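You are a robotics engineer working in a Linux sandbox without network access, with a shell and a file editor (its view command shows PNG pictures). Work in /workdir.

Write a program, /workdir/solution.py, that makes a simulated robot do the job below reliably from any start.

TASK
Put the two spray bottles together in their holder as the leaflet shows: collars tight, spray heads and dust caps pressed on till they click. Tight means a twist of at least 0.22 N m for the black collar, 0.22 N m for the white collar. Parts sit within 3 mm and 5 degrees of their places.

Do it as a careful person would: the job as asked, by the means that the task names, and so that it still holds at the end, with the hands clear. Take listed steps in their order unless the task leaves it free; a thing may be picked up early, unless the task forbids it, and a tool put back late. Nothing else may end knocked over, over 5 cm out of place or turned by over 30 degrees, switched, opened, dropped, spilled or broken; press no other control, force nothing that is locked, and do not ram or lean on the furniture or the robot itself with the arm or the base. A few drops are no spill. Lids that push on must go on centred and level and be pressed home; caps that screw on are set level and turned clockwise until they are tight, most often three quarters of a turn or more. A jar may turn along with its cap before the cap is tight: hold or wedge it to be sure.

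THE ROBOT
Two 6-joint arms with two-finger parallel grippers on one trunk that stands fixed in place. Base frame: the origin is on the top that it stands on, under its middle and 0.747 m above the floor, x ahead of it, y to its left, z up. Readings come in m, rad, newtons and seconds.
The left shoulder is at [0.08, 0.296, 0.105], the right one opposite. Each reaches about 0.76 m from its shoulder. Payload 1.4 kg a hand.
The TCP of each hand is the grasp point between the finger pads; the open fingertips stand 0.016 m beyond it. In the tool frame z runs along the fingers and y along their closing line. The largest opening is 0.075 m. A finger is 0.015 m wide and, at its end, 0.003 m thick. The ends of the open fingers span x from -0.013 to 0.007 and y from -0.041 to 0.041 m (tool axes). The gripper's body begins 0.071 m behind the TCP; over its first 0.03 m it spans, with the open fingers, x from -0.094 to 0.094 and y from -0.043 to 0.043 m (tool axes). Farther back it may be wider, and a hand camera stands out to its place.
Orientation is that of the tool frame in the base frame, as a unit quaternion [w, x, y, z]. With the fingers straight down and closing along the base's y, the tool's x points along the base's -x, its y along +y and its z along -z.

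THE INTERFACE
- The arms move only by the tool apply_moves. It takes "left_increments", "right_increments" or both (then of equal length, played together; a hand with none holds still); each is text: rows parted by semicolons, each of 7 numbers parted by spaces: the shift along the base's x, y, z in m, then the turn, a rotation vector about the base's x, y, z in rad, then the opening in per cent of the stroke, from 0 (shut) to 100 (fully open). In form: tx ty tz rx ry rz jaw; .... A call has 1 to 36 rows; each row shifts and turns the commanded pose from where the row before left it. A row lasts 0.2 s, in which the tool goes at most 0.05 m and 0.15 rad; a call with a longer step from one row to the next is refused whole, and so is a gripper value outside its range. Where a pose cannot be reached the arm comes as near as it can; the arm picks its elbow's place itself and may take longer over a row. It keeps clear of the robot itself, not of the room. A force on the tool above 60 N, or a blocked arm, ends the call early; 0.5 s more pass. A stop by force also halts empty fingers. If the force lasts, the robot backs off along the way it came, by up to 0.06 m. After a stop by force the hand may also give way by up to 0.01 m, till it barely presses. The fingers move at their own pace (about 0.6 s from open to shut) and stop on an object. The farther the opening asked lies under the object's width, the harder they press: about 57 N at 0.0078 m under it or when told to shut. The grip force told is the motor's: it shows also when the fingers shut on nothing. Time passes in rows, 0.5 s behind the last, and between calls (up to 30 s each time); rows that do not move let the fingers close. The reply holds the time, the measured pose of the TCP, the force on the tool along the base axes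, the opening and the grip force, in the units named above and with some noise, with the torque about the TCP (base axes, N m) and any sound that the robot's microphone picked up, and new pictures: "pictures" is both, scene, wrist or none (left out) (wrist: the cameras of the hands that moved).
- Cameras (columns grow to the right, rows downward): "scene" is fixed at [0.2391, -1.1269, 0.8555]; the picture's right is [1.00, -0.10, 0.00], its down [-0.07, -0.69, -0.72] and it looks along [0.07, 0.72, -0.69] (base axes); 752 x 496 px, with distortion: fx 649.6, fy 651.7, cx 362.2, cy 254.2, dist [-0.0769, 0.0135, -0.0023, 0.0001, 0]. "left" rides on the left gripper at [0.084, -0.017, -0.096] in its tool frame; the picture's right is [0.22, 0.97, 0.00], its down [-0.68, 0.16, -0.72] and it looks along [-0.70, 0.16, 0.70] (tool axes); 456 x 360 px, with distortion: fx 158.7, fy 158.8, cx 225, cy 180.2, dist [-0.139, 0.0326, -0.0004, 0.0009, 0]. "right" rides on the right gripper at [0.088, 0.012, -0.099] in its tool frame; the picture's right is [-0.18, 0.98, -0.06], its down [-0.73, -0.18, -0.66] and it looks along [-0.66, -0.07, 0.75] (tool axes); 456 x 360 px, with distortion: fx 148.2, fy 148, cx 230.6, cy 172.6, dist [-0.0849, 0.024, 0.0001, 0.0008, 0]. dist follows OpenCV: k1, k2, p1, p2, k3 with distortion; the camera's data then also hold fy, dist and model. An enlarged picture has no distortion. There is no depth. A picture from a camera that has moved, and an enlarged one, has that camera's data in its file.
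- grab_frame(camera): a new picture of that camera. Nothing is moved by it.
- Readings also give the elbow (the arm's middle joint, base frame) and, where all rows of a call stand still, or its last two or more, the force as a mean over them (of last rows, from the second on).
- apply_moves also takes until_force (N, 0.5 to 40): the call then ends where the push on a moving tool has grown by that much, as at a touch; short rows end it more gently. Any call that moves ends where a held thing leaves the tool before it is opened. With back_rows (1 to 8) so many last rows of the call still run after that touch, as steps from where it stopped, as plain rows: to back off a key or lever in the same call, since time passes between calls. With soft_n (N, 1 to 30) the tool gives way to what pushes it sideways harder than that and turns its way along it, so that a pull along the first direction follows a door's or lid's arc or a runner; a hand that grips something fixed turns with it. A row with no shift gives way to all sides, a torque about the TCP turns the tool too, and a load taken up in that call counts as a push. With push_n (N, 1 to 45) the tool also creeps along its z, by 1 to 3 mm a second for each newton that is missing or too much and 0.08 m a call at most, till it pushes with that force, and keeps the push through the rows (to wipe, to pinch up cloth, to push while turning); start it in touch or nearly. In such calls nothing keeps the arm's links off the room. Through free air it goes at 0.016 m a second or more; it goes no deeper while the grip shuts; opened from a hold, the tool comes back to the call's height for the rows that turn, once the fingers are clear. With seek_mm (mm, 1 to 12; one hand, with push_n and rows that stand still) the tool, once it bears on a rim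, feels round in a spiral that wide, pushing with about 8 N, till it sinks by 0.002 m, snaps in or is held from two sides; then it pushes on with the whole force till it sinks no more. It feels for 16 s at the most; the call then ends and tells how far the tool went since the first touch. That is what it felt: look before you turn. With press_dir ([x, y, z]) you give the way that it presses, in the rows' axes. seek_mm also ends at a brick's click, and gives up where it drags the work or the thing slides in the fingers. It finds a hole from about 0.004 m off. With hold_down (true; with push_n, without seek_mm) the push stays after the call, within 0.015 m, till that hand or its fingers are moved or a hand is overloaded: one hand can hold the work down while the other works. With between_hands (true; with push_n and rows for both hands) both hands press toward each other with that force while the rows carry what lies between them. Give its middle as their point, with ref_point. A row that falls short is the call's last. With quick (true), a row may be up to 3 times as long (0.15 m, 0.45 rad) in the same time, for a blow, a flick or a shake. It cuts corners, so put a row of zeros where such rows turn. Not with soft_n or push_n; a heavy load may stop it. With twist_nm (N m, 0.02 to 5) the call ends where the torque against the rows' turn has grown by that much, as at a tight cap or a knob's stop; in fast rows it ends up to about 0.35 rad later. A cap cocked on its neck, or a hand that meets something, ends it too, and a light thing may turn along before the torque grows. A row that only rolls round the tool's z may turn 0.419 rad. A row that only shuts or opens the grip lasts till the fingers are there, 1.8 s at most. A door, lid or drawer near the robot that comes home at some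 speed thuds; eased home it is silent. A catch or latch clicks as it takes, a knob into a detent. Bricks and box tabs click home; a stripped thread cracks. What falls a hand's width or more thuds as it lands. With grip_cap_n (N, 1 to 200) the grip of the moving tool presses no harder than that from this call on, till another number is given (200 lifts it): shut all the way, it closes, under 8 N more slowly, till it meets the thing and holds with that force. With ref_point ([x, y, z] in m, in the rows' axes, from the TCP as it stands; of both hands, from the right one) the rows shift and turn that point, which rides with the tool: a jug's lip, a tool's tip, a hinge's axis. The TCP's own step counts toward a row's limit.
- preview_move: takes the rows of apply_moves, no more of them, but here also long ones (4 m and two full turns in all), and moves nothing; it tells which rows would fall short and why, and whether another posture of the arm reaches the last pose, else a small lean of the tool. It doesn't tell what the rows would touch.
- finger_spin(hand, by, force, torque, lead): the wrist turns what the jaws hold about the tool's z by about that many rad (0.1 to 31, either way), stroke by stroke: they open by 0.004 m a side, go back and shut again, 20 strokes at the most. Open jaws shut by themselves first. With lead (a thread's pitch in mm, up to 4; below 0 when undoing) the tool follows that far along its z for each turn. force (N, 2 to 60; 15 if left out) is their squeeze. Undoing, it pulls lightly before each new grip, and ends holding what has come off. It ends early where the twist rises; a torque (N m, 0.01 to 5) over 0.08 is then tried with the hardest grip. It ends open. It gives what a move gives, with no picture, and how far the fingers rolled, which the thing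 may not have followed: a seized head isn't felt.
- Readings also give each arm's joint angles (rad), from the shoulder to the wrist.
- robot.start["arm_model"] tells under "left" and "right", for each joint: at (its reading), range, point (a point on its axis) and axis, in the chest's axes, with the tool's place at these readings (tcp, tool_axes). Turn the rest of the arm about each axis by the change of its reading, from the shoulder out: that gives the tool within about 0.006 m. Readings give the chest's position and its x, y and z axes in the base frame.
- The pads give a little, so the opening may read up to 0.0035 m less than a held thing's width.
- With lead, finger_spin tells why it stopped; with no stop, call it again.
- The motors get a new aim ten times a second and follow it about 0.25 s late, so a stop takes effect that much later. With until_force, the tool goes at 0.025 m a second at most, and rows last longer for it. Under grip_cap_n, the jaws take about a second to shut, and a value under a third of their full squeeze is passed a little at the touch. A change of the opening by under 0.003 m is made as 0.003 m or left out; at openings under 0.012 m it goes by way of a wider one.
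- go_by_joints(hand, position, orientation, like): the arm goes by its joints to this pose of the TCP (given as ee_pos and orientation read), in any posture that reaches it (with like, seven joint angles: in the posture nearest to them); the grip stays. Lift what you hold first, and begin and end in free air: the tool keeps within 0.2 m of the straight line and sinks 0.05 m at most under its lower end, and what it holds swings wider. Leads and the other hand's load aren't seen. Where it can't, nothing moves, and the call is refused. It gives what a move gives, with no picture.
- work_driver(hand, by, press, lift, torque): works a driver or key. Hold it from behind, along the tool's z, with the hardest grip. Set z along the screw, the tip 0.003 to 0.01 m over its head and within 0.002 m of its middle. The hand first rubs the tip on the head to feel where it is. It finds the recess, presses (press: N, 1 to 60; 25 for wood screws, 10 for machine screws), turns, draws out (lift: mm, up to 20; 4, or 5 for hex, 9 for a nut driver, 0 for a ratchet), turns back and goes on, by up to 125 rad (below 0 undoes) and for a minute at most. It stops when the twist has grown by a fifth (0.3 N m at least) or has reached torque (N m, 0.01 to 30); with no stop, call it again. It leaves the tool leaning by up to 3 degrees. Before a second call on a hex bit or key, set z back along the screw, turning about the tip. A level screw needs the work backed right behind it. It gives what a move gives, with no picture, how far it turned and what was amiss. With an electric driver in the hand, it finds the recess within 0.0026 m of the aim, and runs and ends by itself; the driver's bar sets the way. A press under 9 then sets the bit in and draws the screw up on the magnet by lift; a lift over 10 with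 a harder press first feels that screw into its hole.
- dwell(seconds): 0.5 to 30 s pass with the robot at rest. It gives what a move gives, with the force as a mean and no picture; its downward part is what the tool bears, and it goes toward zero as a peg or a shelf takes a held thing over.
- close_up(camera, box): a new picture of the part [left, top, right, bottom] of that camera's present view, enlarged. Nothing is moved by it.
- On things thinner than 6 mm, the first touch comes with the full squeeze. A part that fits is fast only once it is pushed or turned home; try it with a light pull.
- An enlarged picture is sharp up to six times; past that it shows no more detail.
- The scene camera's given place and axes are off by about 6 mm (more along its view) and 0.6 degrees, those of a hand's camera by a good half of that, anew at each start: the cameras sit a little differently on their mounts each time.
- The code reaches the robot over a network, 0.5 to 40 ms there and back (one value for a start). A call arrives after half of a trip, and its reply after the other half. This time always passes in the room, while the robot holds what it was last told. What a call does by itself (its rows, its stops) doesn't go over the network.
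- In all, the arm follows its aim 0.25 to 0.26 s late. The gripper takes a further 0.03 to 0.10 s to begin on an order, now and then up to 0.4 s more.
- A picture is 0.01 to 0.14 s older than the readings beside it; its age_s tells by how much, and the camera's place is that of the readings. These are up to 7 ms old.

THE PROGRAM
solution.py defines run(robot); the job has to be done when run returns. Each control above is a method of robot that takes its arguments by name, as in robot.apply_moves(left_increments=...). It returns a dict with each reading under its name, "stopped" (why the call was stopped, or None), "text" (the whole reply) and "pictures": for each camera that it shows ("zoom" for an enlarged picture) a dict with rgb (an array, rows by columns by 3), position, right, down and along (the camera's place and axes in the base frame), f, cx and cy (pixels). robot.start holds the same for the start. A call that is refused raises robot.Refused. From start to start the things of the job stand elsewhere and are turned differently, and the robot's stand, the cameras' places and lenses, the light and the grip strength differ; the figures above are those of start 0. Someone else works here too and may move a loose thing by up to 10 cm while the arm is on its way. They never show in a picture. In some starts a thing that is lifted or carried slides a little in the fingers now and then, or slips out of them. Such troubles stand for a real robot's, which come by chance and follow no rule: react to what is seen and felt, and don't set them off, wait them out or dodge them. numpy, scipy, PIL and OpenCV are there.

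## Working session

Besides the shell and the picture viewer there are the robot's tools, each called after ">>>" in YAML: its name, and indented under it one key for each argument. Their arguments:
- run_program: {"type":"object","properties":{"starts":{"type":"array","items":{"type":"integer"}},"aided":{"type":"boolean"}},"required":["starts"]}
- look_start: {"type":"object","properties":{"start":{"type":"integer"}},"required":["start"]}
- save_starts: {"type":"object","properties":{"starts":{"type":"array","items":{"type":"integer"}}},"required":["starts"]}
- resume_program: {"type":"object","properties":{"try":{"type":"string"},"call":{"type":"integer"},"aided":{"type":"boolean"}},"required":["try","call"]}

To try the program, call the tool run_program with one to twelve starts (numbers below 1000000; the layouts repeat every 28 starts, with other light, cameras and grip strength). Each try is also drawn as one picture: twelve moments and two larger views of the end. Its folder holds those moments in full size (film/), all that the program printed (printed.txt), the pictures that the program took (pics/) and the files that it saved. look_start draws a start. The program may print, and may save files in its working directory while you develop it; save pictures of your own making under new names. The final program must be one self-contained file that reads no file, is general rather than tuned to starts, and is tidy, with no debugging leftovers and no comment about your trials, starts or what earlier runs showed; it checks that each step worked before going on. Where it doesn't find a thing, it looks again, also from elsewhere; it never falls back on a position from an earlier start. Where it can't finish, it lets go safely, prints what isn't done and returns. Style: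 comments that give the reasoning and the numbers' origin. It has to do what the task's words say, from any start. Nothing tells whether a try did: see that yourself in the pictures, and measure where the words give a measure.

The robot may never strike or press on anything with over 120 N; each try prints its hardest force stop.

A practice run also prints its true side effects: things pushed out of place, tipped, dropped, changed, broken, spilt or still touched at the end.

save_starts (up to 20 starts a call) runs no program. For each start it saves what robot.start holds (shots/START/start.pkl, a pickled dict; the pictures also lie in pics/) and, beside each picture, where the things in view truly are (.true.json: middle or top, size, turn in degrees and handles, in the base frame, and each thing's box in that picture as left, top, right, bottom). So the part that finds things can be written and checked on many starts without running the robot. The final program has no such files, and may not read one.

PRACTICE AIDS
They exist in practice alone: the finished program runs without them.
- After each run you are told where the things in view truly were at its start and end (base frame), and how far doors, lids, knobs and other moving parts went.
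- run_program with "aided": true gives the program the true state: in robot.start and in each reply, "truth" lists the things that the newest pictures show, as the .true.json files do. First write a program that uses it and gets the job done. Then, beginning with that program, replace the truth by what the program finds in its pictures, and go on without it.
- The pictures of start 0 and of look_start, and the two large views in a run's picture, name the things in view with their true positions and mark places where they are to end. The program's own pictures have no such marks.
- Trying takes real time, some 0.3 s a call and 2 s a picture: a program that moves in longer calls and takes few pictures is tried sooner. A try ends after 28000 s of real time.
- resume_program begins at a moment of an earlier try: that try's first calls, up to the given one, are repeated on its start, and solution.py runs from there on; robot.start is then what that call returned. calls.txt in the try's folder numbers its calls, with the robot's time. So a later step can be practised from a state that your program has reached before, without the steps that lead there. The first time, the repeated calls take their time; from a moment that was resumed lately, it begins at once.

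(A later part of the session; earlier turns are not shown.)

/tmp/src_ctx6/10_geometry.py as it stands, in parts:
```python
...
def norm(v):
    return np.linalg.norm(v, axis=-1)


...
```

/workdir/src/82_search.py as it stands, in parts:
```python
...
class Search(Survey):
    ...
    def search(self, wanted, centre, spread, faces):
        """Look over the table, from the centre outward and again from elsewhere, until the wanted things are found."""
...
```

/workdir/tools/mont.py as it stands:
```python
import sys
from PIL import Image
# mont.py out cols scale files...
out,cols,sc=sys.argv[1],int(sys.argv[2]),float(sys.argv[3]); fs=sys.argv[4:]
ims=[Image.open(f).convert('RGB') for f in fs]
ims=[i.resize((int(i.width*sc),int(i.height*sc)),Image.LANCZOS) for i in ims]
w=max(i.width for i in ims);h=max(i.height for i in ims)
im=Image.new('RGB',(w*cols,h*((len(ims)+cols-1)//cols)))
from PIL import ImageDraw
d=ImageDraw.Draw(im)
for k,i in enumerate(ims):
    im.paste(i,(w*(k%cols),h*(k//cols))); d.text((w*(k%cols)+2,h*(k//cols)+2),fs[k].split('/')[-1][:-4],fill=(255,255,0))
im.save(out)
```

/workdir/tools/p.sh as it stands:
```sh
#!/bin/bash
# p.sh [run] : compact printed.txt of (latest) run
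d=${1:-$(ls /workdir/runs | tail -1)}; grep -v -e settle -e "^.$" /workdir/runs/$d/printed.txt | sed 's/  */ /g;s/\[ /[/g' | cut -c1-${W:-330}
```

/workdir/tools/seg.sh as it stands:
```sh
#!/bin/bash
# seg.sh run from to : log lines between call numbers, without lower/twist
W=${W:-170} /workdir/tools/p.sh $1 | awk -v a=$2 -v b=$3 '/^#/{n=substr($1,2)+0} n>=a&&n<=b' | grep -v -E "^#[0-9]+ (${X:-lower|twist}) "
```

>>> run_program:
  starts: [172,174,175,177,179,180,181,185]
  aided: true

```text
start 172: the program ran to its end; ended at 1444 s after 1229 calls; force stops 0; side effects: none; picture: runs/037_start172/film.png
truly, at the start (base frame, m): amber glass bottle middle [0.302, -0.19, 0.041], turned 25.0 degrees; black spray pump middle [0.452, -0.323, 0.055], turned 95.0 degrees; blue glass bottle middle [0.247, -0.144, 0.041], turned -176.0 degrees; white spray pump middle [0.432, -0.271, 0.055], turned 123.0 degrees; black collar middle [0.135, -0.158, 0.006], turned -69.0 degrees; black spray head middle [0.183, -0.089, 0.004], turned -144.0 degrees; grey dust cap middle [0.324, -0.378, 0.009], turned -57.0 degrees; white collar middle [0.279, -0.481, 0.006], turned -159.0 degrees; white spray head middle [0.393, -0.518, 0.004], turned -176.0 degrees; clear dust cap middle [0.417, -0.617, 0.009], turned -5.0 degrees; leaflet middle [0.503, -0.071, 0.137], turned -37.0 degrees; pump rack middle [0.442, -0.297, 0.04], turned -69.0 degrees
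truly, at the end (base frame, m): amber glass bottle middle [0.234, -0.279, 0.048], turned -13.0 degrees; blue glass bottle middle [0.277, -0.327, 0.048], turned 121.0 degrees; white spray pump middle [0.277, -0.327, 0.064], turned -100.0 degrees; black collar middle [0.234, -0.279, 0.092], turned -92.0 degrees; grey dust cap middle [0.234, -0.279, 0.113], turned 160.0 degrees; white collar middle [0.277, -0.327, 0.092], turned -113.0 degrees; white spray head middle [0.277, -0.327, 0.117], turned -156.0 degrees; clear dust cap middle [0.277, -0.327, 0.113], turned 145.0 degrees; pump rack middle [0.442, -0.297, 0.04], turned -69.0 degrees; leaflet middle [0.503, -0.071, 0.137], turned -37.0 degrees

start 174: the program ran to its end; ended at 1949 s after 1800 calls; force stops 1, the hardest at 108 N; side effects: the hand isn't clear of mist soap head; picture: runs/037_start174/film.png
truly, at the start (base frame, m): amber glass bottle middle [0.233, 0.111, 0.043], turned 111.0 degrees; black spray pump middle [0.47, 0.433, 0.058], turned 174.0 degrees; blue glass bottle middle [0.416, 0.148, 0.043], turned -49.0 degrees; white spray pump middle [0.451, 0.378, 0.058], turned 123.0 degrees; black collar middle [0.578, 0.632, 0.008], turned 76.0 degrees; black spray head middle [0.633, 0.503, 0.005], turned 116.0 degrees; grey dust cap middle [0.481, 0.224, 0.01], turned -82.0 degrees; white collar middle [0.21, 0.216, 0.008], turned -20.0 degrees; white spray head middle [0.396, 0.482, 0.005], turned -134.0 degrees; clear dust cap middle [0.574, 0.371, 0.01], turned 98.0 degrees; leaflet middle [0.226, 0.564, 0.132], turned 53.0 degrees; pump rack middle [0.461, 0.405, 0.042], turned 70.0 degrees
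truly, at the end (base frame, m): amber glass bottle middle [0.346, 0.241, 0.051], turned 62.0 degrees; black spray pump middle [0.347, 0.241, 0.068], turned -59.0 degrees; blue glass bottle middle [0.39, 0.29, 0.051], turned -102.0 degrees; white spray pump middle [0.39, 0.291, 0.068], turned -88.0 degrees; black collar middle [0.346, 0.241, 0.097], turned 23.0 degrees; black spray head middle [0.286, 0.257, 0.005], turned 131.0 degrees; grey dust cap middle [0.481, 0.224, 0.01], turned -82.0 degrees; white collar middle [0.39, 0.29, 0.097], turned -12.0 degrees; white spray head middle [0.396, 0.482, 0.005], turned -134.0 degrees; clear dust cap middle [0.574, 0.371, 0.01], turned 98.0 degrees; pump rack middle [0.46, 0.405, 0.042], turned 70.0 degrees; leaflet middle [0.226, 0.564, 0.132], turned 53.0 degrees

start 175: the program ran to its end; ended at 1854 s after 1562 calls; force stops 0; side effects: none; picture: runs/037_start175/film.png
truly, at the start (base frame, m): amber glass bottle middle [0.554, 0.338, 0.039], turned 110.0 degrees; black spray pump middle [0.109, 0.116, 0.055], turned 8.0 degrees; blue glass bottle middle [0.376, 0.452, 0.039], turned -56.0 degrees; white spray pump middle [0.153, 0.156, 0.055], turned 135.0 degrees; black collar middle [0.307, 0.166, 0.003], turned 174.0 degrees; black spray head middle [0.046, 0.149, 0.0], turned 107.0 degrees; grey dust cap middle [0.199, 0.429, 0.006], turned -146.0 degrees; white collar middle [0.446, 0.246, 0.003], turned 87.0 degrees; white spray head middle [0.17, 0.242, 0.0], turned 122.0 degrees; clear dust cap middle [0.211, 0.074, 0.006], turned 70.0 degrees
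truly, at the end (base frame, m): amber glass bottle middle [0.308, 0.31, 0.047], turned 107.0 degrees; blue glass bottle middle [0.253, 0.27, 0.047], turned -46.0 degrees; white spray pump middle [0.252, 0.271, 0.065], turned 57.0 degrees; black collar middle [0.308, 0.31, 0.094], turned -158.0 degrees; black spray head middle [0.308, 0.31, 0.12], turned -63.0 degrees; grey dust cap middle [0.308, 0.31, 0.116], turned 130.0 degrees; white collar middle [0.253, 0.27, 0.094], turned 101.0 degrees; white spray head middle [0.252, 0.271, 0.12], turned 55.0 degrees; clear dust cap middle [0.253, 0.27, 0.116], turned 116.0 degrees; pump rack middle [0.131, 0.136, 0.038], turned -138.0 degrees; leaflet middle [0.534, 0.118, 0.117], turned -147.0 degrees

start 177: the program ran to its end; ended at 1133 s after 937 calls; force stops 0; side effects: none; picture: runs/037_start177/film.png
truly, at the start (base frame, m): amber glass bottle middle [0.331, -0.447, 0.04], turned 64.0 degrees; black spray pump middle [0.55, -0.354, 0.055], turned -153.0 degrees; blue glass bottle middle [0.194, -0.189, 0.04], turned 112.0 degrees; white spray pump middle [0.558, -0.41, 0.055], turned 155.0 degrees; black collar middle [0.111, -0.126, 0.006], turned -171.0 degrees; black spray head middle [0.444, -0.501, 0.003], turned 172.0 degrees; grey dust cap middle [0.62, -0.488, 0.008], turned -128.0 degrees; white collar middle [0.332, -0.214, 0.006], turned -136.0 degrees; white spray head middle [0.374, -0.245, 0.003], turned 43.0 degrees; clear dust cap middle [0.235, -0.374, 0.008], turned 48.0 degrees; leaflet middle [0.517, -0.043, 0.136], turned -33.0 degrees; pump rack middle [0.554, -0.382, 0.039], turned -82.0 degrees
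truly, at the end (base frame, m): amber glass bottle middle [0.332, -0.322, 0.048], turned -176.0 degrees; blue glass bottle middle [0.383, -0.361, 0.048], turned 168.0 degrees; white spray pump middle [0.382, -0.361, 0.064], turned 49.0 degrees; black collar middle [0.332, -0.322, 0.092], turned 121.0 degrees; grey dust cap middle [0.332, -0.322, 0.113], turned 174.0 degrees; white collar middle [0.383, -0.361, 0.092], turned -167.0 degrees; white spray head middle [0.382, -0.361, 0.117], turned 22.0 degrees; clear dust cap middle [0.383, -0.361, 0.113], turned -121.0 degrees; pump rack middle [0.554, -0.382, 0.039], turned -82.0 degrees; leaflet middle [0.522, -0.044, 0.136], turned -34.0 degrees

start 179: the program ran to its end; ended at 1120 s after 939 calls; force stops 0; side effects: none; picture: runs/037_start179/film.png
truly, at the start (base frame, m): amber glass bottle middle [0.333, -0.189, 0.046], turned 125.0 degrees; black spray pump middle [0.494, -0.42, 0.061], turned 134.0 degrees; blue glass bottle middle [0.08, -0.089, 0.046], turned 111.0 degrees; white spray pump middle [0.511, -0.477, 0.061], turned 53.0 degrees; black collar middle [0.29, -0.381, 0.01], turned -174.0 degrees; black spray head middle [0.173, -0.324, 0.007], turned 109.0 degrees; grey dust cap middle [0.426, -0.231, 0.012], turned 53.0 degrees; white collar middle [0.554, -0.303, 0.01], turned -104.0 degrees; white spray head middle [0.46, -0.184, 0.007], turned -116.0 degrees; clear dust cap middle [0.336, -0.024, 0.012], turned 46.0 degrees; pump rack middle [0.503, -0.449, 0.045], turned -73.0 degrees; leaflet middle [0.557, -0.032, 0.125], turned -40.0 degrees
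truly, at the end (base frame, m): amber glass bottle middle [0.303, -0.278, 0.054], turned 121.0 degrees; blue glass bottle middle [0.359, -0.315, 0.054], turned 29.0 degrees; white spray pump middle [0.359, -0.316, 0.071], turned 100.0 degrees; black collar middle [0.303, -0.278, 0.101], turned -147.0 degrees; grey dust cap middle [0.303, -0.278, 0.123], turned -151.0 degrees; white collar middle [0.359, -0.315, 0.101], turned -104.0 degrees; white spray head middle [0.359, -0.316, 0.126], turned -136.0 degrees; clear dust cap middle [0.359, -0.315, 0.123], turned -165.0 degrees; pump rack middle [0.502, -0.449, 0.045], turned -73.0 degrees; leaflet middle [0.557, -0.032, 0.125], turned -40.0 degrees

start 180: the program ran to its end; ended at 1228 s after 1000 calls; force stops 0; side effects: none; picture: runs/037_start180/film.png
truly, at the start (base frame, m): amber glass bottle middle [0.186, -0.177, 0.042], turned -148.0 degrees; black spray pump middle [0.415, -0.318, 0.056], turned -70.0 degrees; blue glass bottle middle [0.238, -0.129, 0.042], turned -168.0 degrees; white spray pump middle [0.471, -0.327, 0.056], turned 55.0 degrees; black collar middle [0.124, -0.229, 0.008], turned 15.0 degrees; grey dust cap middle [0.439, -0.516, 0.01], turned 179.0 degrees; white collar middle [0.394, -0.232, 0.008], turned 118.0 degrees; white spray head middle [0.489, -0.464, 0.005], turned 149.0 degrees; clear dust cap middle [0.39, -0.503, 0.01], turned -94.0 degrees; pump rack middle [0.443, -0.323, 0.041], turned -10.0 degrees; leaflet middle [0.393, 0.044, 0.126], turned -24.0 degrees
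truly, at the end (base frame, m): amber glass bottle middle [0.239, -0.242, 0.049], turned 99.0 degrees; blue glass bottle middle [0.291, -0.279, 0.049], turned 72.0 degrees; white spray pump middle [0.291, -0.278, 0.066], turned -57.0 degrees; black collar middle [0.239, -0.242, 0.094], turned 7.0 degrees; grey dust cap middle [0.239, -0.242, 0.114], turned 136.0 degrees; white collar middle [0.291, -0.279, 0.094], turned 117.0 degrees; white spray head middle [0.291, -0.278, 0.118], turned 179.0 degrees; clear dust cap middle [0.291, -0.279, 0.114], turned -138.0 degrees; pump rack middle [0.443, -0.323, 0.041], turned -10.0 degrees; leaflet middle [0.393, 0.044, 0.126], turned -24.0 degrees

start 181: the program ran to its end; ended at 1341 s after 1184 calls; force stops 0; side effects: none; picture: runs/037_start181/film.png
truly, at the start (base frame, m): amber glass bottle middle [0.234, -0.08, 0.04], turned 130.0 degrees; black spray pump middle [0.499, -0.44, 0.055], turned 38.0 degrees; blue glass bottle middle [0.43, -0.228, 0.04], turned -164.0 degrees; white spray pump middle [0.47, -0.392, 0.055], turned -141.0 degrees; black collar middle [0.505, -0.533, 0.006], turned 43.0 degrees; black spray head middle [0.32, -0.471, 0.003], turned -173.0 degrees; grey dust cap middle [0.242, -0.218, 0.008], turned 130.0 degrees; white collar middle [0.372, -0.555, 0.006], turned -76.0 degrees; white spray head middle [0.354, -0.279, 0.003], turned -109.0 degrees; clear dust cap middle [0.23, -0.437, 0.008], turned -2.0 degrees; pump rack middle [0.485, -0.416, 0.04], turned -59.0 degrees; leaflet middle [0.44, -0.042, 0.122], turned -47.0 degrees
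truly, at the end (base frame, m): amber glass bottle middle [0.263, -0.314, 0.048], turned 121.0 degrees; blue glass bottle middle [0.312, -0.356, 0.048], turned -116.0 degrees; white spray pump middle [0.311, -0.356, 0.065], turned 6.0 degrees; black collar middle [0.263, -0.314, 0.093], turned 78.0 degrees; grey dust cap middle [0.263, -0.314, 0.114], turned 151.0 degrees; white collar middle [0.312, -0.356, 0.093], turned -51.0 degrees; white spray head middle [0.311, -0.356, 0.117], turned -121.0 degrees; clear dust cap middle [0.312, -0.356, 0.114], turned 170.0 degrees; pump rack middle [0.484, -0.416, 0.04], turned -59.0 degrees; leaflet middle [0.44, -0.042, 0.122], turned -47.0 degrees

start 185: the program ran to its end; ended at 1153 s after 996 calls; force stops 0; side effects: none; picture: runs/037_start185/film.png
truly, at the start (base frame, m): amber glass bottle middle [0.315, -0.164, 0.04], turned -111.0 degrees; black spray pump middle [0.486, -0.305, 0.054], turned -134.0 degrees; blue glass bottle middle [0.168, 0.05, 0.04], turned -38.0 degrees; white spray pump middle [0.542, -0.31, 0.054], turned -30.0 degrees; black collar middle [0.375, -0.278, 0.006], turned 148.0 degrees; black spray head middle [0.271, -0.107, 0.003], turned -5.0 degrees; grey dust cap middle [0.16, -0.236, 0.008], turned 75.0 degrees; white collar middle [0.572, -0.479, 0.006], turned 11.0 degrees; white spray head middle [0.533, -0.53, 0.003], turned 80.0 degrees; clear dust cap middle [0.295, -0.427, 0.008], turned -10.0 degrees; leaflet middle [0.486, -0.019, 0.132], turned -45.0 degrees
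truly, at the end (base frame, m): amber glass bottle middle [0.247, -0.241, 0.047], turned -158.0 degrees; blue glass bottle middle [0.298, -0.277, 0.047], turned -148.0 degrees; white spray pump middle [0.299, -0.278, 0.063], turned 152.0 degrees; black collar middle [0.247, -0.241, 0.091], turned -173.0 degrees; grey dust cap middle [0.247, -0.241, 0.112], turned 171.0 degrees; white collar middle [0.298, -0.277, 0.091], turned 33.0 degrees; white spray head middle [0.299, -0.278, 0.115], turned 112.0 degrees; clear dust cap middle [0.298, -0.277, 0.112], turned -154.0 degrees; pump rack middle [0.523, -0.308, 0.039], turned -6.0 degrees; leaflet middle [0.489, -0.009, 0.132], turned -47.0 degrees
```

```bash
cd /workdir; python tools/sum.py 037 | sed -E 's/s{8,}/s8+/g'; grep -c renew runs/037*/printed.txt
```

```text
037_start172 sss B0_108(r5). B1_143(r5). P0_180(r25). P1_242(r25). C0_299(r15).c[T0.41] B0_428.. C1_468(r10).c[T0.35] B1_632. H0_658 <no grasp takes black head to its place> H0_663(r15) <fingers have not got black head> H0_680s <no grasp takes black head to its place> H0_697(r15)!sn. H1_736(r15).6!sn9 K0_781(r65)..!sn24 K1_862(r105>)(r55)............ <clear cap does not go in> K1_1143....!sn15 <Both spray bottles are together.> <real 1933 cpu 216 MB 341> 

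037_start174 sssss B0_125(l5). B1_166(l5). P0_210(l25). P1_273(l20). C0_339Ds(l25).c[T0.36] B0_484. C1_509(l5).c[T0.44] B1_652. H0_677(l40).n.n.n.n.n.n.n.n.n.n.c <black head has not clicked> H0_1056!th <black head has not clicked> H0_1085 <black head has not stayed on> H0_1111s8+Dssss(l0>)(l70)m.n.n.n.n.n.n.n.n.n.n.n.n <black head does not go in> H0_1650Ds(l90).c <black head has not clicked> H0_1763 <black head has not stayed on> H1_1787(l10) <CAPPED> <real 2576 cpu 286 MB 343> 

037_start175 sss B0_107(l20). B1_144(l0). P0_186(l20). P1_250(l25). C0_302(l5).c <a pose is out of reach> B0_355. C0_377(l5)c[T0.36] B0_486. C1_512(l10).c <a pose is out of reach> B1_605. C1_628(l10)c <a pose is out of reach> B1_692. C1_718(l5)c[T0.39] B1_779. H0_807 <no grasp takes black head to its place> H0_815(l5)!sn. H1_855(r45).6.000n.n.n.n.n.n.n.n.n.n.n.n <white head does not go in> H1_1252.n.n.n.n.n.!sn6.000 K0_1419(l-85).!sn6 K1_1482(l-50)..!sn6 <Both spray bottles are together.> <real 2444 cpu 276 MB 341> 

037_start177 ss B0_93(r0).. B1_140(r0). P0_174(r35). P1_233(r35). C0_292(r5).c[T0.40] B0_445. C1_468(r0).c[T0.43] B1_645. H0_670 <no grasp takes black head to its place> H0_676(r5).!sn18 H1_720(r5).!sn15 K0_764(r60)m.m!sn39 K1_839(r-80) <clear cap is not seen where it should be> K1_859..!sn36 <Both spray bottles are together.> <real 1498 cpu 168 MB 341> 

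037_start179 ss B0_87(r5). B1_123(r5). P0_164(r30). P1_219(r35). C0_277(r10).c[T0.35] B0_417. C1_442(r20).c[T0.37] B1_603. H0_628(r10).!sn12 H1_669(r10).!sn12 K0_717(r75)......!sn15 K1_828(r100>)(r55).!sn21 <Both spray bottles are together.> <real 1491 cpu 135 MB 341> 

037_start180 ss B0_82(r5). B1_120(r0). P0_155(r20). P1_214(r25). C0_271 <fingers cannot get at black collar> C0_280 <fingers cannot get at black collar> C0_289 <fingers cannot get at black collar> C0_299D <arm was stopped (a row fell short)> C0_312D <arm was stopped on its way (a row fell short)> C0_322Ds(r0).c[T0.33] B0_469. <a pose is out of reach> B0_495 C1_496(r0).c[T0.37] B1_638. H0_663(r-20).c!sn51 H1_755(r10).!sn39 K0_805(r-45) <fingers have not got grey cap> K0_830(r-45)..!sn15 K1_901(r70)...!sn21 <Both spray bottles are together.> <real 1551 cpu 161 MB 341> 

037_start181 s8+ B0_330(r5). B1_369(r5). P0_410(r30). P1_476(r25). C0_543(r20).c[T0.35] B0_706. C1_734(r5).c[T0.36] B1_888. <a pose is out of reach> B1_915 H0_916(r10).!sn27 H1_967(r10).!sn33 K0_1014(r55)...m!sn30 K1_1110(r60).!sn36 <Both spray bottles are together.> <real 1818 cpu 263 MB 341> 

037_start185  <MOVED leaflet 49 50 [ 3. 10.]>sss B0_114(r5). B1_155(r5). P0_197(r25). P1_255(r35) <MOVED pump rack 268 269 [ 9. -1.]> <fingers have not got white pump> P1_280(r35). C0_340(r10).c[T0.36] B0_481. C1_505(r30).c[T0.46] B1_651. H0_678(r15).!sn30 H1_723(r25).!sn36 K0_775(r55).!sn36 K1_846s(r70)......!sn36 <Both spray bottles are together.> <real 1470 cpu 150 MB 340> 

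runs/037_start172/printed.txt:4
runs/037_start174/printed.txt:8
runs/037_start175/printed.txt:6
runs/037_start177/printed.txt:3
runs/037_start179/printed.txt:3
runs/037_start180/printed.txt:4
runs/037_start181/printed.txt:4
runs/037_start185/printed.txt:4
```

```bash
cd /workdir && X="lower|press" tools/seg.sh 037_start174 677 1115 | grep -v "stops so far: [0-9]*$" | cut -c1-190 | awk 'NR<24 || NR>60' | head -70; grep -n -B8 -A4 "force on the tool" runs/037_start174/printed.txt | cut -c1-260 | head -40
```

```text
#677 see blue bottle [f119 s0.52 sh0.83 su0.6] [0.04 0.44 1.13 -0.8 ] [380.8 286.52 9.2 ]
CHECKPOINT head0_677 677 real 1199
#679 see black head [f120 s0.81 sh1.00 su0.2] [0.52 -2.67 -0.45 0.54] [f121 s0.67 sh1.00 su0.6] [0.15 -2.68 -1.11 0.43] [626.2 497.3 -1.28]
#679 lead 0.146
#679 plan black head left goal 1 tilt 40 w 0.014 costs [0.26 0.07 0.95 0. ] play 0.012
#681 see black head [f122 s0.74 sh1.00 su1.3] [-0.92 -1.55 -1.26 1.74] [625.28 495.75 -2.54]
#685 see black head [f123 s0.76 sh1.00 su0.8] [-0.26 3.17 0.83 0.92] [625.02 498.92 -1.71]
#693 held black head [f124 s0.61 sh0.62 su2.7] [-1.38 0.21 -0.88 -0.11 -6.74 0.04] w 13.600
#696 held black head [f125 s0.78 sh0.64 su0.6] [0.2 -0.06 -0.25 -0.44 9.23 0.36] w 13.600
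#697 see amber bottle [f126 s0.49 sh0.82 su0.1] [-0.46 0.09 0.14 0.74] [337.99 237.2 8.01]
#709 held black head [f127 s0.72 sh0.64 su0.3] [0.08 -0.02 -0.13 -0.12 1.35 0.1 ] w 13.600
#709 LEFT black head 7.654 [1.8 -0.75 7.78] [0. 0. 0.] False
#721 held black head [f128 s0.79 sh0.64 su0.3] [0.09 -0.03 -0.14 -0.34 0.56 0.29] w 13.600
#723 see amber bottle [f129 s0.48 sh0.82 su0.1] [-0.23 -1.36 -0.12 0.82] [f130 s0.20 sh0.93 su2.9] [-5.38 -0.64 5.77 0.66] [337.76 235.85 7.89]
#723 caught False
#737 held black head [f131 s0.76 sh0.64 su0.2] [0.07 -0.02 -0.1 -0.14 0.75 0.12] w 13.600
#737 LEFT black head 7.203 [0.75 -0.75 7.33] [-1.1 0.06 0. ] False
#749 held black head [f132 s0.76 sh0.64 su0.2] [0.06 -0.02 -0.09 -0.01 -0.72 0.01] w 13.600
#751 see amber bottle [f133 s0.51 sh0.82 su0.1] [1.12 -1.46 0.11 0.83] [f134 s0.22 sh0.94 su1.1] [-0.11 -1.39 2.25 0.77] [339.12 235.74 8.12]
#751 caught False
#765 held black head [f135 s0.76 sh0.64 su0.1] [0.05 0. -0.06 0.32 0.01 -0.27] w 13.600
#765 LEFT black head 7.178 [3.32 -0.13 7.3 ] [1.1 -0.06 0. ] False
#777 held black head [f136 s0.74 sh0.64 su0.1] [-0.05 0.02 0.03 0.41 1.78 -0.35] w 13.600
#987 held black head [f167 s0.72 sh0.64 su0.1] [-0.03 0. 0.04 -0.16 0.05 0.13] w 13.600
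#987 LEFT black head 7.535 [0.79 -1.7 7.67] [-1.16 -1.04 0. ] False
#999 held black head [f168 s0.80 sh0.64 su0.2] [0.06 -0.01 -0.07 -0.14 -0.4 0.12] w 13.600
#1003 see amber bottle [f169 s0.51 sh0.81 su5.1] [1.32 -0.33 10.28 -1.67] [f170 s0.52 sh0.80 su1.1] [0.6 -0.28 -2.27 1.07] [339.32 236.87 18.29]
#1003 caught True
#1020 pressing 0.891 left [-0.23 0.07 1.64 1.26 1.56 -0.05] [0.17 -0.03 -0.98]
#1022 see amber bottle [f171 s0.54 sh0.65 su0.2] [1.26 -0.52 0.21 -0.42] [339.26 236.68 8.22]
#1033 touch 5.141
black head: the black head has not clicked
#1053 TROUBLE TRUE [0.348, 0.242, 0.126] z[0.115, 0.136] yaw 62 tilt 23
#1055 see amber bottle [f172 s0.52 sh0.65 su0.1] [1.96 -0.24 0.27 -0.22] [339.28 236.22 8.34]
#1056 see blue bottle [f173 s0.50 sh0.82 su0.5] [-0.1 0.42 0.92 -0.64] [380.66 286.49 8.98]
CHECKPOINT head0_1056 1056 real 1687
#1056 pressing 0.897 left [-0.23 0.08 1.63 1.27 1.56 -0.05] [0.17 -0.03 -0.98]
#1058 see amber bottle [f174 s0.52 sh0.65 su0.2] [-0.25 -0.26 -0.23 0.64] [339.04 235.96 8.11]
#1069 touch 5.072
#1079 >> apply_moves heard: thud | stops so far: 1, the hardest at 108 N | stopped in row 1 (left hand): the force on the tool passed its limit at 108 N (the readings are
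#1079 renew
#1080 >> go_by_joints stops so far: 1, the hardest at 108 N
#1081 >> apply_moves stops so far: 1, the hardest at 108 N
#1082 >> apply_moves stops so far: 1, the hardest at 108 N
black head: the black head has not clicked
#1082 TROUBLE TRUE [0.51, 0.621, 0.005] z[-0.003, 0.012] yaw 74 tilt 90
#1083 >> apply_moves stops so far: 1, the hardest at 108 N
#1084 see amber bottle [f175 s0.51 sh0.66 su0.1] [0.39 0.6 0.16 -0.14] [337.71 237.05 8.22]
#1085 see blue bottle [f176 s0.51 sh0.81 su0.5] [-0.29 0.22 1.06 -0.62] [380.48 286.3 9.12]
CHECKPOINT head0_1085 1085 real 1710
#1085 pressing 0.892 left [-0.23 0.07 1.64 1.26 1.56 -0.05] [0.17 -0.03 -0.98]
#1086 >> apply_moves stops so far: 1, the hardest at 108 N
#1087 see amber bottle [f177 s0.50 sh0.66 su0.4] [-0.22 -0.14 -0.43 0.85] [337.49 236.92 7.79]
#1088 >> apply_moves stops so far: 1, the hardest at 108 N
#1089 >> apply_moves stops so far: 1, the hardest at 108 N
#1090 >> apply_moves stops so far: 1, the hardest at 108 N
#1091 >> apply_moves stops so far: 1, the hardest at 108 N
#1092 >> apply_moves stops so far: 1, the hardest at 108 N
#1093 >> apply_moves stops so far: 1, the hardest at 108 N
#1094 >> apply_moves stops so far: 1, the hardest at 108 N
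#1095 >> apply_moves stops so far: 1, the hardest at 108 N
#1096 >> apply_moves stops so far: 1, the hardest at 108 N
#1097 >> apply_moves stops so far: 1, the hardest at 108 N
#1098 >> apply_moves stops so far: 1, the hardest at 108 N
#1099 >> apply_moves stops so far: 1, the hardest at 108 N
#1100 >> apply_moves stops so far: 1, the hardest at 108 N
#1101 >> apply_moves stops so far: 1, the hardest at 108 N
#1102 >> apply_moves stops so far: 1, the hardest at 108 N
#1102 touch -4.346
#1103 >> apply_moves stops so far: 1, the hardest at 108 N
649-#1071 press 9 [-0.28  0.14 -0.55 -1.42  4.11 -1.91] [-0.1  0.4  8.4]
650-#1072 press 12 [-0.35 -0.17 -0.92 -2.99  6.28 -3.74] [-0.3 -0.7 10.1]
651-#1073 press 15 [-0.54 -0.13 -1.32 -2.99  6.28 -3.59] [-0.7 -0.4 13.8]
652-#1074 press 18 [-0.99 -0.08 -1.6  -2.75  8.46 -2.83] [-1.4 -0.3 16.3]
653-#1075 press 21 [-1.65 -0.3  -1.93 -4.22 14.57 -2.08] [ 0.3  0.9 18.6]
654-#1076 press 24 [-2.14  0.08 -2.43 -4.41 14.57 -0.1 ] [-0.5 -1.2 22.9]
655-#1077 press 27 [-2.48  0.36 -3.66 -1.35 22.25  1.53] [-1.4  0.2 23.1]
656-#1078 press 30 [ -8.6   -1.37 -22.6    0.95  94.35   1.78] [-1.7  0.   1.7]
657:#1079    >> apply_moves heard: thud | stops so far: 1, the hardest at 108 N | stopped in row 1 (left hand): the force on the tool passed its limit at 108 N (the readings are from after the stop); the commanded pose is now the measured one
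658-#1079 renew
659-#1080    >> go_by_joints stops so far: 1, the hardest at 108 N
660-#1081    >> apply_moves stops so far: 1, the hardest at 108 N
661-#1082    >> apply_moves stops so far: 1, the hardest at 108 N
```

```bash
cd /workdir
R=runs/037_start174; Q=runs/037_start175; X="lower|press|see|caught" tools/seg.sh 037_start175 855 1420 | grep -E "LEFT|plan|TROUBLE|snap" | cut -c1-150; ls $Q | grep held_white_head | head -5; python tools/mont.py /tmp/m.png 3 1 $R/f125a* $R/f127a* $R/f128a* $R/f131a* $R/f167a* $R/f168a*
```

```text
#857 plan white head right goal 1 tilt 45 w 0.014 costs [1.26 0.36 0.54 0. ] play 0.006
#929 LEFT white head 6.497 [0.54 0.5 6.54] [0. 0. 0.] False
#957 LEFT white head 5.685 [0.55 0.65 5.79] [-0.53 -0.96 0. ] False
#985 LEFT white head 8.568 [0.36 2.13 8.67] [0.53 0.96 0. ] False
#1013 LEFT white head 5.820 [-0.75 1.24 5.92] [-0.96 0.53 0. ] False
#1041 LEFT white head 5.981 [1.7 0.43 6.05] [0.96 -0.53 0. ] False
#1068 LEFT white head 6.428 [-2.27 -1.85 6.51] [-1.06 -1.93 0. ] False
#1095 LEFT white head 6.159 [2.35 3.44 6.26] [1.06 1.93 0. ] False
#1122 LEFT white head 6.161 [-0.99 0.82 6.26] [0. 0. 0.] False
#1149 LEFT white head 6.022 [-1.31 1.67 6.11] [-1.49 -0.44 0. ] False
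#1178 LEFT white head 5.958 [1.94 -0.2 6. ] [1.49 0.44 0. ] False
#1206 LEFT white head 5.812 [0.92 0.43 5.94] [0.44 -1.49 0. ] False
#1233 LEFT white head 5.890 [-1.64 2.57 5.95] [-0.44 1.49 0. ] False
#1249 TROUBLE TRUE [0.255, 0.273, 0.126] z[0.119, 0.134] yaw 54 tilt 1
#1270 LEFT white head 4.157 [0.62 0.86 4.26] [0. 0. 0.] False
#1297 LEFT white head 3.959 [-1.29 0.21 4.03] [-0.48 -0.99 0. ] False
#1327 LEFT white head 4.000 [1.27 1.75 4.1 ] [0.48 0.99 0. ] False
#1356 LEFT white head 4.374 [0.65 3.5 4.48] [-0.99 0.48 0. ] False
#1384 LEFT white head 4.011 [1.37 0.51 4.11] [0.99 -0.48 0. ] False
#1412 LEFT white head 3.317 [-1.71 -0.44 3.4 ] [-0.97 -1.97 0. ] False
#1414 >> apply_moves heard: snap
f188a_held_white_head.jpg
f189a_held_white_head.jpg
f191a_held_white_head.jpg
f192a_held_white_head.jpg
f195a_held_white_head.jpg
```

View /tmp/m.png

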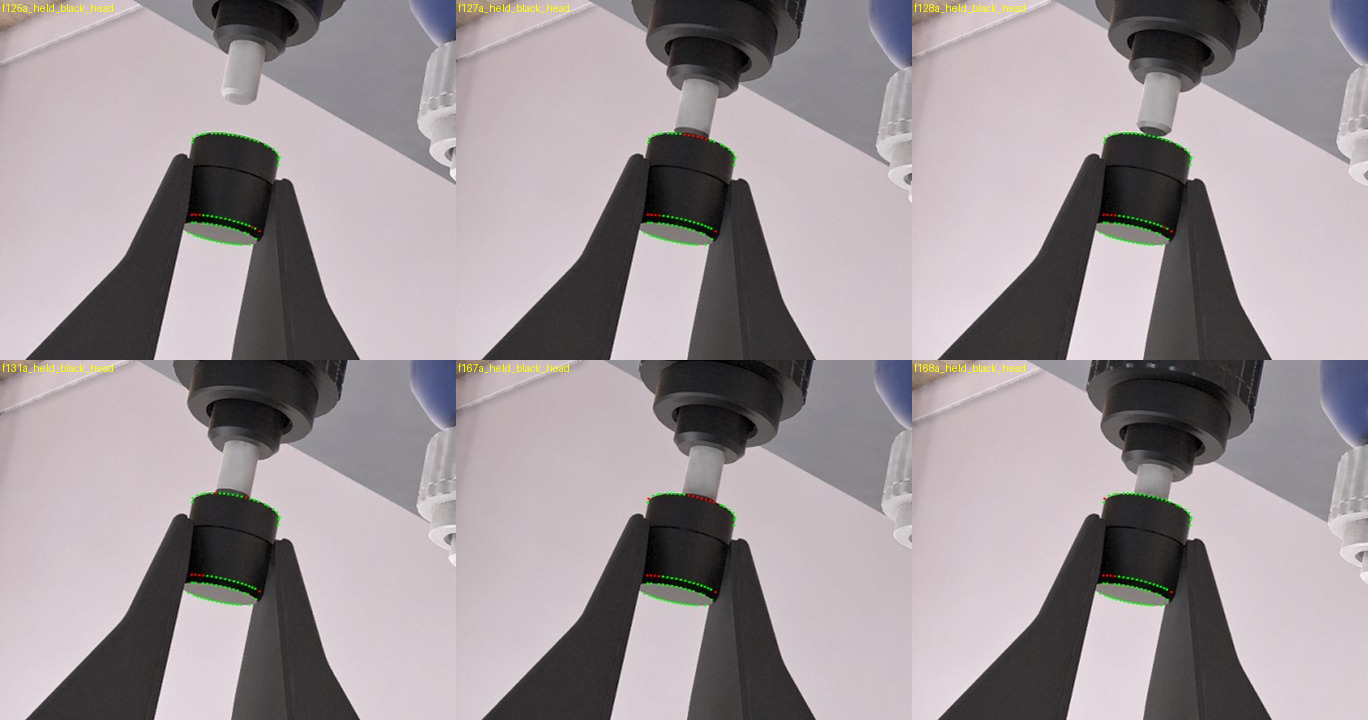

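```bash
cd /workdir && Q=runs/037_start175; X="lower|press|caught" tools/seg.sh 037_start175 895 945 | cut -c1-170;  X="lower|press|caught" tools/seg.sh 037_start175 1245 1272 | cut -c1-170; L=$(ls $Q | grep held_white_head | tail -1); python tools/mont.py /tmp/m.png 3 1 $Q/f189a* $Q/f190a* $Q/f191a* $Q/f192a* $Q/$L runs/037_start174/f126a*; grep -n "def make_shapes" -A32 src/30_shapes.py; grep -n "def closed_bottle" -A10 src/30_shapes.py
```

```text
#896 holder [f185 s0.66 sh0.75 su0.4]
#898 see white head [f186 s0.74 sh1.00 su1.4] [-0.71 0.68 -1.45 0.23] [159.62 243.88 -0.01]
#905 see white head [f187 s0.72 sh1.00 su0.2] [-0.7 0. -0.17 0.4 ] [158.92 243.88 -0.18]
#913 held white head [f188 s0.65 sh0.61 su1.6] [-0.69 -0.21 -0.67 -0.56 -2.31 0.59] w 13.800
#916 held white head [f189 s0.67 sh0.65 su0.6] [1.63 0.34 -2. -0.27 2.14 0.07] w 13.800
#917 see blue bottle [f190 s0.50 sh0.82 su0.7] [2.91 -2.03 -0.7 1.3 ] [246.25 270.61 8.82]
#929 held white head [f191 s0.66 sh0.65 su0.1] [0.01 0.1 -0.01 -0.06 0.11 0.08] w 13.800
#929 LEFT white head 6.497 [0.54 0.5 6.54] [0. 0. 0.] False
#940 held white head [f192 s0.68 sh0.65 su0.2] [-0.02 -0.02 -0.01 1.1 -0.24 -1.11] w 13.800
#943 see blue bottle [f193 s0.51 sh0.82 su0.1] [-2.98 0.38 0.08 0.94] [f194 s0.20 sh0.90 su1.3] [-3.61 -0.66 2.54 0.89] [243.27 270.99 8.9 ]
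#1248 see blue bottle [f237 s0.51 sh0.83 su0.1] [-2.93 0.53 0.19 1.21] [f238 s0.21 sh0.87 su1.1] [-3.23 -0.01 2.27 0.67] [243.32 271.14 9.02]
white head: the white head does not go in
#1249 TROUBLE TRUE [0.255, 0.273, 0.126] z[0.119, 0.134] yaw 54 tilt 1
#1252 held white head [f239 s0.61 sh0.63 su0.1] [0.04 -0.02 -0.03 0.72 0.76 -0.75] w 13.800
CHECKPOINT head1_1252 1252 real 2066
#1254 held white head [f240 s0.64 sh0.63 su0.0] [0.01 0.03 -0.01 -0.16 0.18 0.17] w 13.800
#1255 see blue bottle [f241 s0.49 sh0.83 su1.8] [-2.35 1.52 1.83 -0.25] [243.9 272.13 10.65]
#1270 held white head [f242 s0.64 sh0.63 su0.1] [-0.02 -0.01 0.02 -0.21 0.36 0.21] w 13.800
#1270 LEFT white head 4.157 [0.62 0.86 4.26] [0. 0. 0.] False
208:def make_shapes(scale):
209-    """The kit, as measured in enlarged pictures. All its pieces vary in size by one common factor."""
210-    return {
211-        "holder": Blocks(scale, [(163, 95.9, 0, 7.5, 1.7), (126.8, 61.6, 7.5, 24.6, 0)],
212-                         [(x, 0, 24.6, 22.65) for x in (-32.7, 32.7)]
213-                         + [(x, y, 7.6, 3.75) for x in (-71.1, 71.1) for y in (-37.45, 37.45)], 4),
214-        "rack": Blocks(scale, [(106, 54.1, 0, 88.9, 0)], [], 3),
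215-        "bottle": Turned(scale, BOTTLE_BODY + [(10.05, 90, 1), (7.85, 90, 1), (0, 90, 0)], BOTTLE_DRUMS, 1.5),
216-        # The pump's origin is the underside of its flange, which rests on the rack or the bottle.
217-        "pump": Turned(scale, [(0, -81.5, 0), (2, -81.5, 1), (2, -20.5, 0), (5.8, -20.5, 1), (5.8, 0, 0), (9.75, 0, 0),
218-                               (9.75, 1.9, 1), (5.9, 1.9, 0), (5.9, 14.35, 1), (4.95, 15.35, 0), (2.9, 15.35, 1),
219-                               (2.9, 23.35, 1), (0, 23.35, 0)],
220-                       [(2, -81.5, -22), (5.8, -22, 0), (9.8, 0, 1.9), (5.9, 1.9, 15.4), (2.9, 15.4, 23.4)], 0.8, 5.5 * DEG),
221-        "turret": Turned(scale, [(0, 0, 0), (6, 0, 0), (6, 14, 0), (0, 14, 0)], [(6, 0, 14)], 1),    # has the pump's colour
222-        "collar": Turned(scale, [(0, 0, 0), (10.8, 0, 1), (13.8, 0, 1), (13.7, 14.25, 1), (10.4, 14.25, 0),
223-                                 (10.4, 19.55, 1), (6.4, 19.55, 1), (0, 19.55, 0)],
224-                         [(14, 0, 14.3), (10.5, 14.3, 20)], 1),
225-        "head": Turned(scale, [(0, 0, 0), (3, 0, 1), (7.2, 0, 1), (7.2, 13.15, 1), (6.27, 14.15, 1), (0, 14.15, 0)],
226-                       [(7.2, 0, 14.2)], 0.7),
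227-        "cap": Turned(scale, [(0, 0, 0), (11.3, 0, 1), (12.45, 0, 1), (12.45, 32.1, 0), (11.3, 33.6, 1), (0, 33.6, 0)],
228-                      [(12.5, 0, 33.6)], 1),
229-    }
230-
231-
232-def closed_bottle(scale, low):
233-    """A bottle with its pump in and its collar on, the collar's lower rim that many mm above the bottom."""
234-    step, top = low + 14.25, low + 19.55
235-    turret = max(top + 1.1, 105.65)
236-    return Turned(scale, BOTTLE_BODY + [(10.05, low, 0), (13.8, low, 1), (13.7, step, 1), (10.4, step, 0), (10.4, top, 1),
237-                                        (5.9, top, 0), (5.9, turret - 1, 0), (4.95, turret, 0), (2.9, turret, 1),
238-                                        (2.9, 113.65, 1), (0, 113.65, 0)],
239-                  BOTTLE_DRUMS + [(14, low, step), (10.5, step, top), (5.9, top, turret), (2.9, turret, 113.7)], 1)
240-
232:def closed_bottle(scale, low):
233-    """A bottle with its pump in and its collar on, the collar's lower rim that many mm above the bottom."""
234-    step, top = low + 14.25, low + 19.55
235-    turret = max(top + 1.1, 105.65)
236-    return Turned(scale, BOTTLE_BODY + [(10.05, low, 0), (13.8, low, 1), (13.7, step, 1), (10.4, step, 0), (10.4, top, 1),
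237-                                        (5.9, top, 0), (5.9, turret - 1, 0), (4.95, turret, 0), (2.9, turret, 1),
238-                                        (2.9, 113.65, 1), (0, 113.65, 0)],
239-                  BOTTLE_DRUMS + [(14, low, step), (10.5, step, top), (5.9, top, turret), (2.9, turret, 113.7)], 1)
240-
241-
242-class Leaflet:
```

View /tmp/m.png

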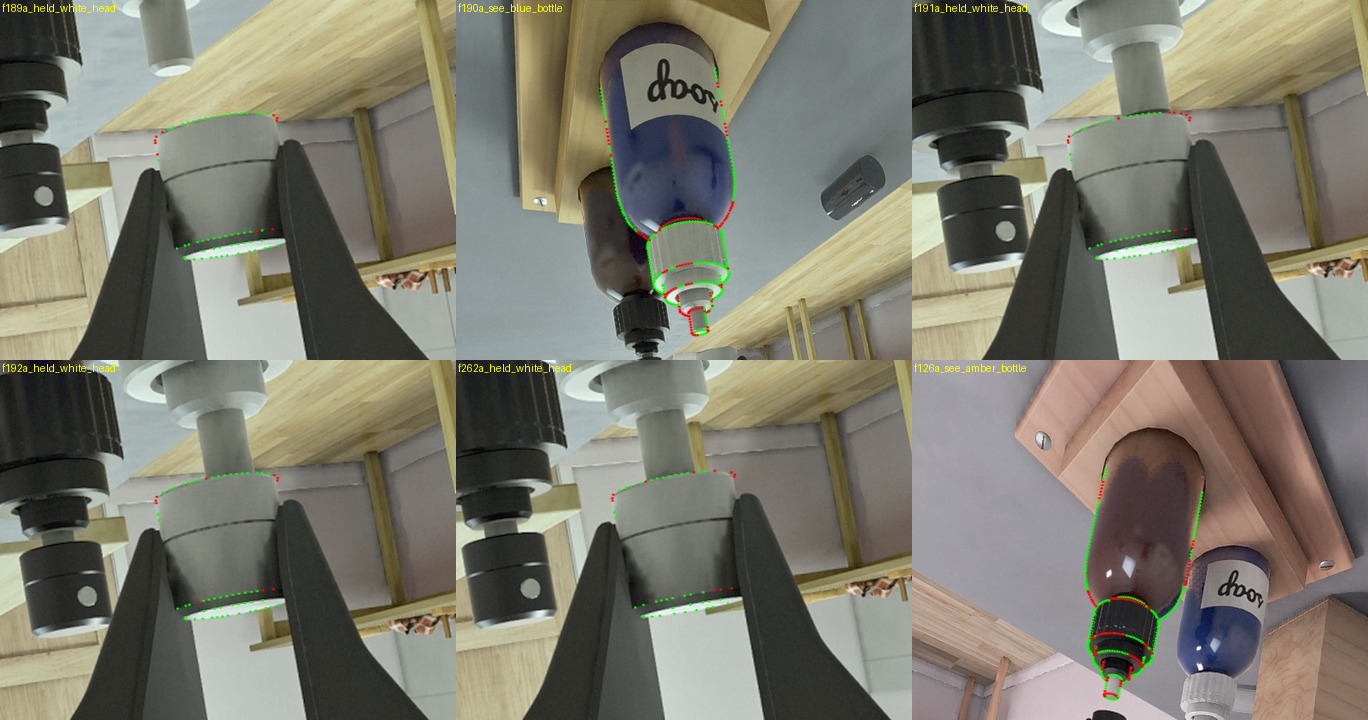

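```bash
cd /workdir && cat > tools/pecks.py <<'E'
import re,glob,sys,numpy as np
np.set_printoptions(precision=1,suppress=True)
kind=sys.argv[1]
for pre in sys.argv[2:]:
  for f in sorted(glob.glob('/workdir/runs/%s*/printed.txt'%pre)):
    seqs=[];tilt=''
    for l in open(f):
        m=re.search(r'plan \w+ \w+ (\w)\w+ goal 1 tilt (\S+)',l)
        if m: tilt=m[1]+m[2]
        m=re.search(r'LEFT (\w+) %s (\S+) \[(.*?)\] \[(.*?)\]'%kind,l)
        if m:
            off,a=np.array(m[3].split(),float),np.array(m[4].split(),float)
            if not a.any() and not(seqs and len(seqs[-1][2])==7 and seqs[-1][0]==m[1] and seqs[-1][2][-1][0][2]>3.5): seqs.append([m[1],tilt,[]])
            seqs[-1][2].append((off,a))
    for n,t,s in seqs:
        if len(s)>1:
            al=-s[1][1]/np.linalg.norm(s[1][1]);ac=np.cross([0,0,1],al)
            print(f.split('/')[-2][-3:],n,t,len(s),' '.join('(%.1f,%.1f|%.1f)'%(o@al,o@ac,o[2]) for o,_ in (s if len(s)<5 else s[:2]+s[-2:])))
        else: print(f.split('/')[-2][-3:],n,t,1,s[0][0])
E
python tools/pecks.py cap 034 037; sed -n 1,200p src/40_fitting.py | sed -n '/^class Fit/,$p'; sed -n '201,$p' src/40_fitting.py
```

```text
142 clear r60 3 (5.1,-0.6|5.1) (-0.0,1.3|5.0) (2.3,1.2|0.5)
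154 grey r-75 2 (-4.0,-0.9|7.0) (-0.9,-0.8|1.5)
154 clear r85 2 (0.3,-0.3|6.0) (0.3,-0.5|1.2)
159 grey r55 1 [0.1 0.8 0.9]
159 clear r55 1 [ 1.8 -0.4  0.8]
166 grey r85 1 [-1.2 -1.4  1.2]
172 grey r65 2 (-0.8,-0.5|5.8) (-0.6,-0.0|0.4)
172 clear r55 12 (-0.5,0.8|6.4) (-0.6,-0.1|9.6) (-0.3,-2.1|11.8) (1.7,-0.3|12.3)
172 clear r55 4 (-2.5,0.1|4.1) (-0.5,-0.2|4.8) (2.8,1.1|4.0) (0.1,0.7|-0.5)
175 grey l-85 1 [-0.7  0.3  2.2]
175 clear l-50 2 (0.4,0.8|4.1) (-0.5,-0.1|-0.2)
177 grey r60 1 [ 1.2 -0.1  1.8]
177 clear r-80 2 (-5.5,-0.9|6.8) (-1.1,-0.7|2.7)
179 grey r75 6 (0.3,-0.8|6.0) (-0.9,-0.5|5.0) (0.2,-2.0|5.9) (-1.9,-1.4|1.6)
179 clear r55 1 [1.8 0.5 1.3]
180 grey r-45 2 (1.8,-0.4|7.5) (-0.6,-0.3|3.0)
180 clear r70 3 (2.1,-1.1|5.1) (-0.6,-0.3|5.5) (2.0,0.1|0.7)
181 grey r55 3 (-0.1,0.3|5.3) (0.1,1.2|5.0) (2.5,1.3|0.8)
181 clear r60 1 [ 1.4 -0.3  1.4]
185 grey r55 1 [0.2 1.5 0.4]
185 clear r70 6 (1.7,-1.2|6.7) (-0.2,-1.0|6.2) (0.6,-1.5|6.4) (-0.8,-1.1|1.9)
class Fit:
    """Least-squares fit of parameters x so that shapes lie on the edges of their pictures.

    views: (picture, shape, blockers in that camera's frame); place(x): each shape's pose in its camera.
    The prior is 0 +- spread. reaches: how far (pixels) edges are sought in each round.
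    """

    def __init__(self, views, place, spread, start=None, reaches=(7, 4, 2.5)):
        spread = np.asarray(spread, float)
        self.x = np.zeros(len(spread)) if start is None else np.array(start, float)
        self.score, self.share, self.information = 0.0, 0.0, np.zeros((len(spread),) * 2)
        for reach in reaches:
            self.outlines = [Outline(picture, shape, T, blockers)
                             for (picture, shape, blockers), T in zip(views, place(self.x))]
            if sum(len(o.points) for o in self.outlines) < 12:
                self.score = 0.0
                break
            self.round(place, spread, reach)
            self.share = max(o.share for o in self.outlines)
        self.poses = place(self.x)
        self.surprise = norm(self.x / spread)

    def round(self, place, spread, reach):
        def pixels(x):
            return np.vstack([o.pixels(T) for o, T in zip(self.outlines, place(x))])

        pairs = list(zip(self.outlines, place(self.x)))
        normals, here = np.vstack([o.normals(T) for o, T in pairs]), pixels(self.x)
        places, clarity = (np.vstack(c) for c in zip(*[o.crossings(T, reach) for o, T in pairs]))
        J = np.column_stack([((pixels(self.x + step) - here) * normals).sum(1) for step in np.diag(spread) * 1e-3]) * 1e3
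        rows, step = np.arange(len(J)), np.zeros(len(spread))
        for width in np.geomspace(0.6 * reach, max(0.25 * reach, 0.8), 6):
            gap = places - (J @ step)[:, None]
            trust = clarity * np.exp(-0.5 * (gap / width) ** 2)
            best = trust.argmax(1)
            # Neighbouring points err together, so each counts as if it were 2 pixels uncertain.
            weight = trust[rows, best] / 2.0 ** 2
            normal = J.T @ (J * weight[:, None])
            step = np.linalg.solve(normal + np.eye(len(spread)), J.T @ (weight * places[rows, best]) - self.x / spread)
        self.x = self.x + step * spread
        self.information = normal / np.outer(spread, spread)
        self.support = trust[rows, best]
        self.score = self.support.mean()


def likely_places(picture, shape, guesses, blockers, reach, count=3):
    """Pairs of a guess's number and a pose near it (reach m across the view) at which the outline suits the picture."""
    found = []
    for number, T in enumerate(guesses):
        outline = Outline(picture, shape, T, blockers)
        if len(outline.points) < 12:
            continue
        middle = carry(T, shape.middle)
        span = min(reach * picture.focal[0] * norm(middle) / middle[2] ** 2, picture.size[0] / 2)
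        step = int(np.clip(np.ptp(outline.pixels(T), axis=0).max() / 70, 1, 4))
        scores, shifts = outline.slide(T, span, step)
        scores = scores * (1 - 0.25 * (norm(shifts) / span) ** 2)
        tops = np.argwhere(scores == ndimage.maximum_filter(scores, 7))
        for row, column in tops[np.argsort(-scores[tuple(tops.T)])[:count]]:
            ray = picture.rays(picture.project(middle) + shifts[row, column])
            found.append((scores[row, column], number, shifted(T, ray * middle[2] / ray[2] - middle)))
    return [f[1:] for f in sorted(found, key=lambda f: -f[0])[:count]]


def best_fit(fits):
    return max(fits, key=lambda fit: fit.score, default=None)


def fit_resting(picture, shape, guesses, blockers, reach, height=0.002, count=3):
    """Fit a shape that rests like one of the guesses (table frame), give or take reach sideways and height upward."""
    to_camera, fits = inverse(picture.eye), []
    for number, T in likely_places(picture, shape, to_camera @ np.array(guesses), blockers, reach, count):
        guess = guesses[number]
        middle = carry(guess, shape.middle)
        seen = carry(picture.eye @ T, shape.middle)
        ray = unit(seen - picture.eye[:3, 3])
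        shift = seen - middle - (ray * (seen - middle)[2] / ray[2] if ray[2] < -0.3 else 0)

        def moved(x):
            return upright(middle + x[:3], x[3]) @ shifted(guess, -middle)

        widest = np.clip(np.ptp(picture.project(carry(T, shape.corners)), axis=0).max() / 14, 4, 14)
        fit = Fit([(picture, shape, blockers)], lambda x: [to_camera @ moved(x)], [0.03, 0.03, height, 0.3], [*shift, 0],
                  np.geomspace(widest, 2.5, 4))
        fit.pose = moved(fit.x)
        fits.append(fit)
    return best_fit(fits)
```

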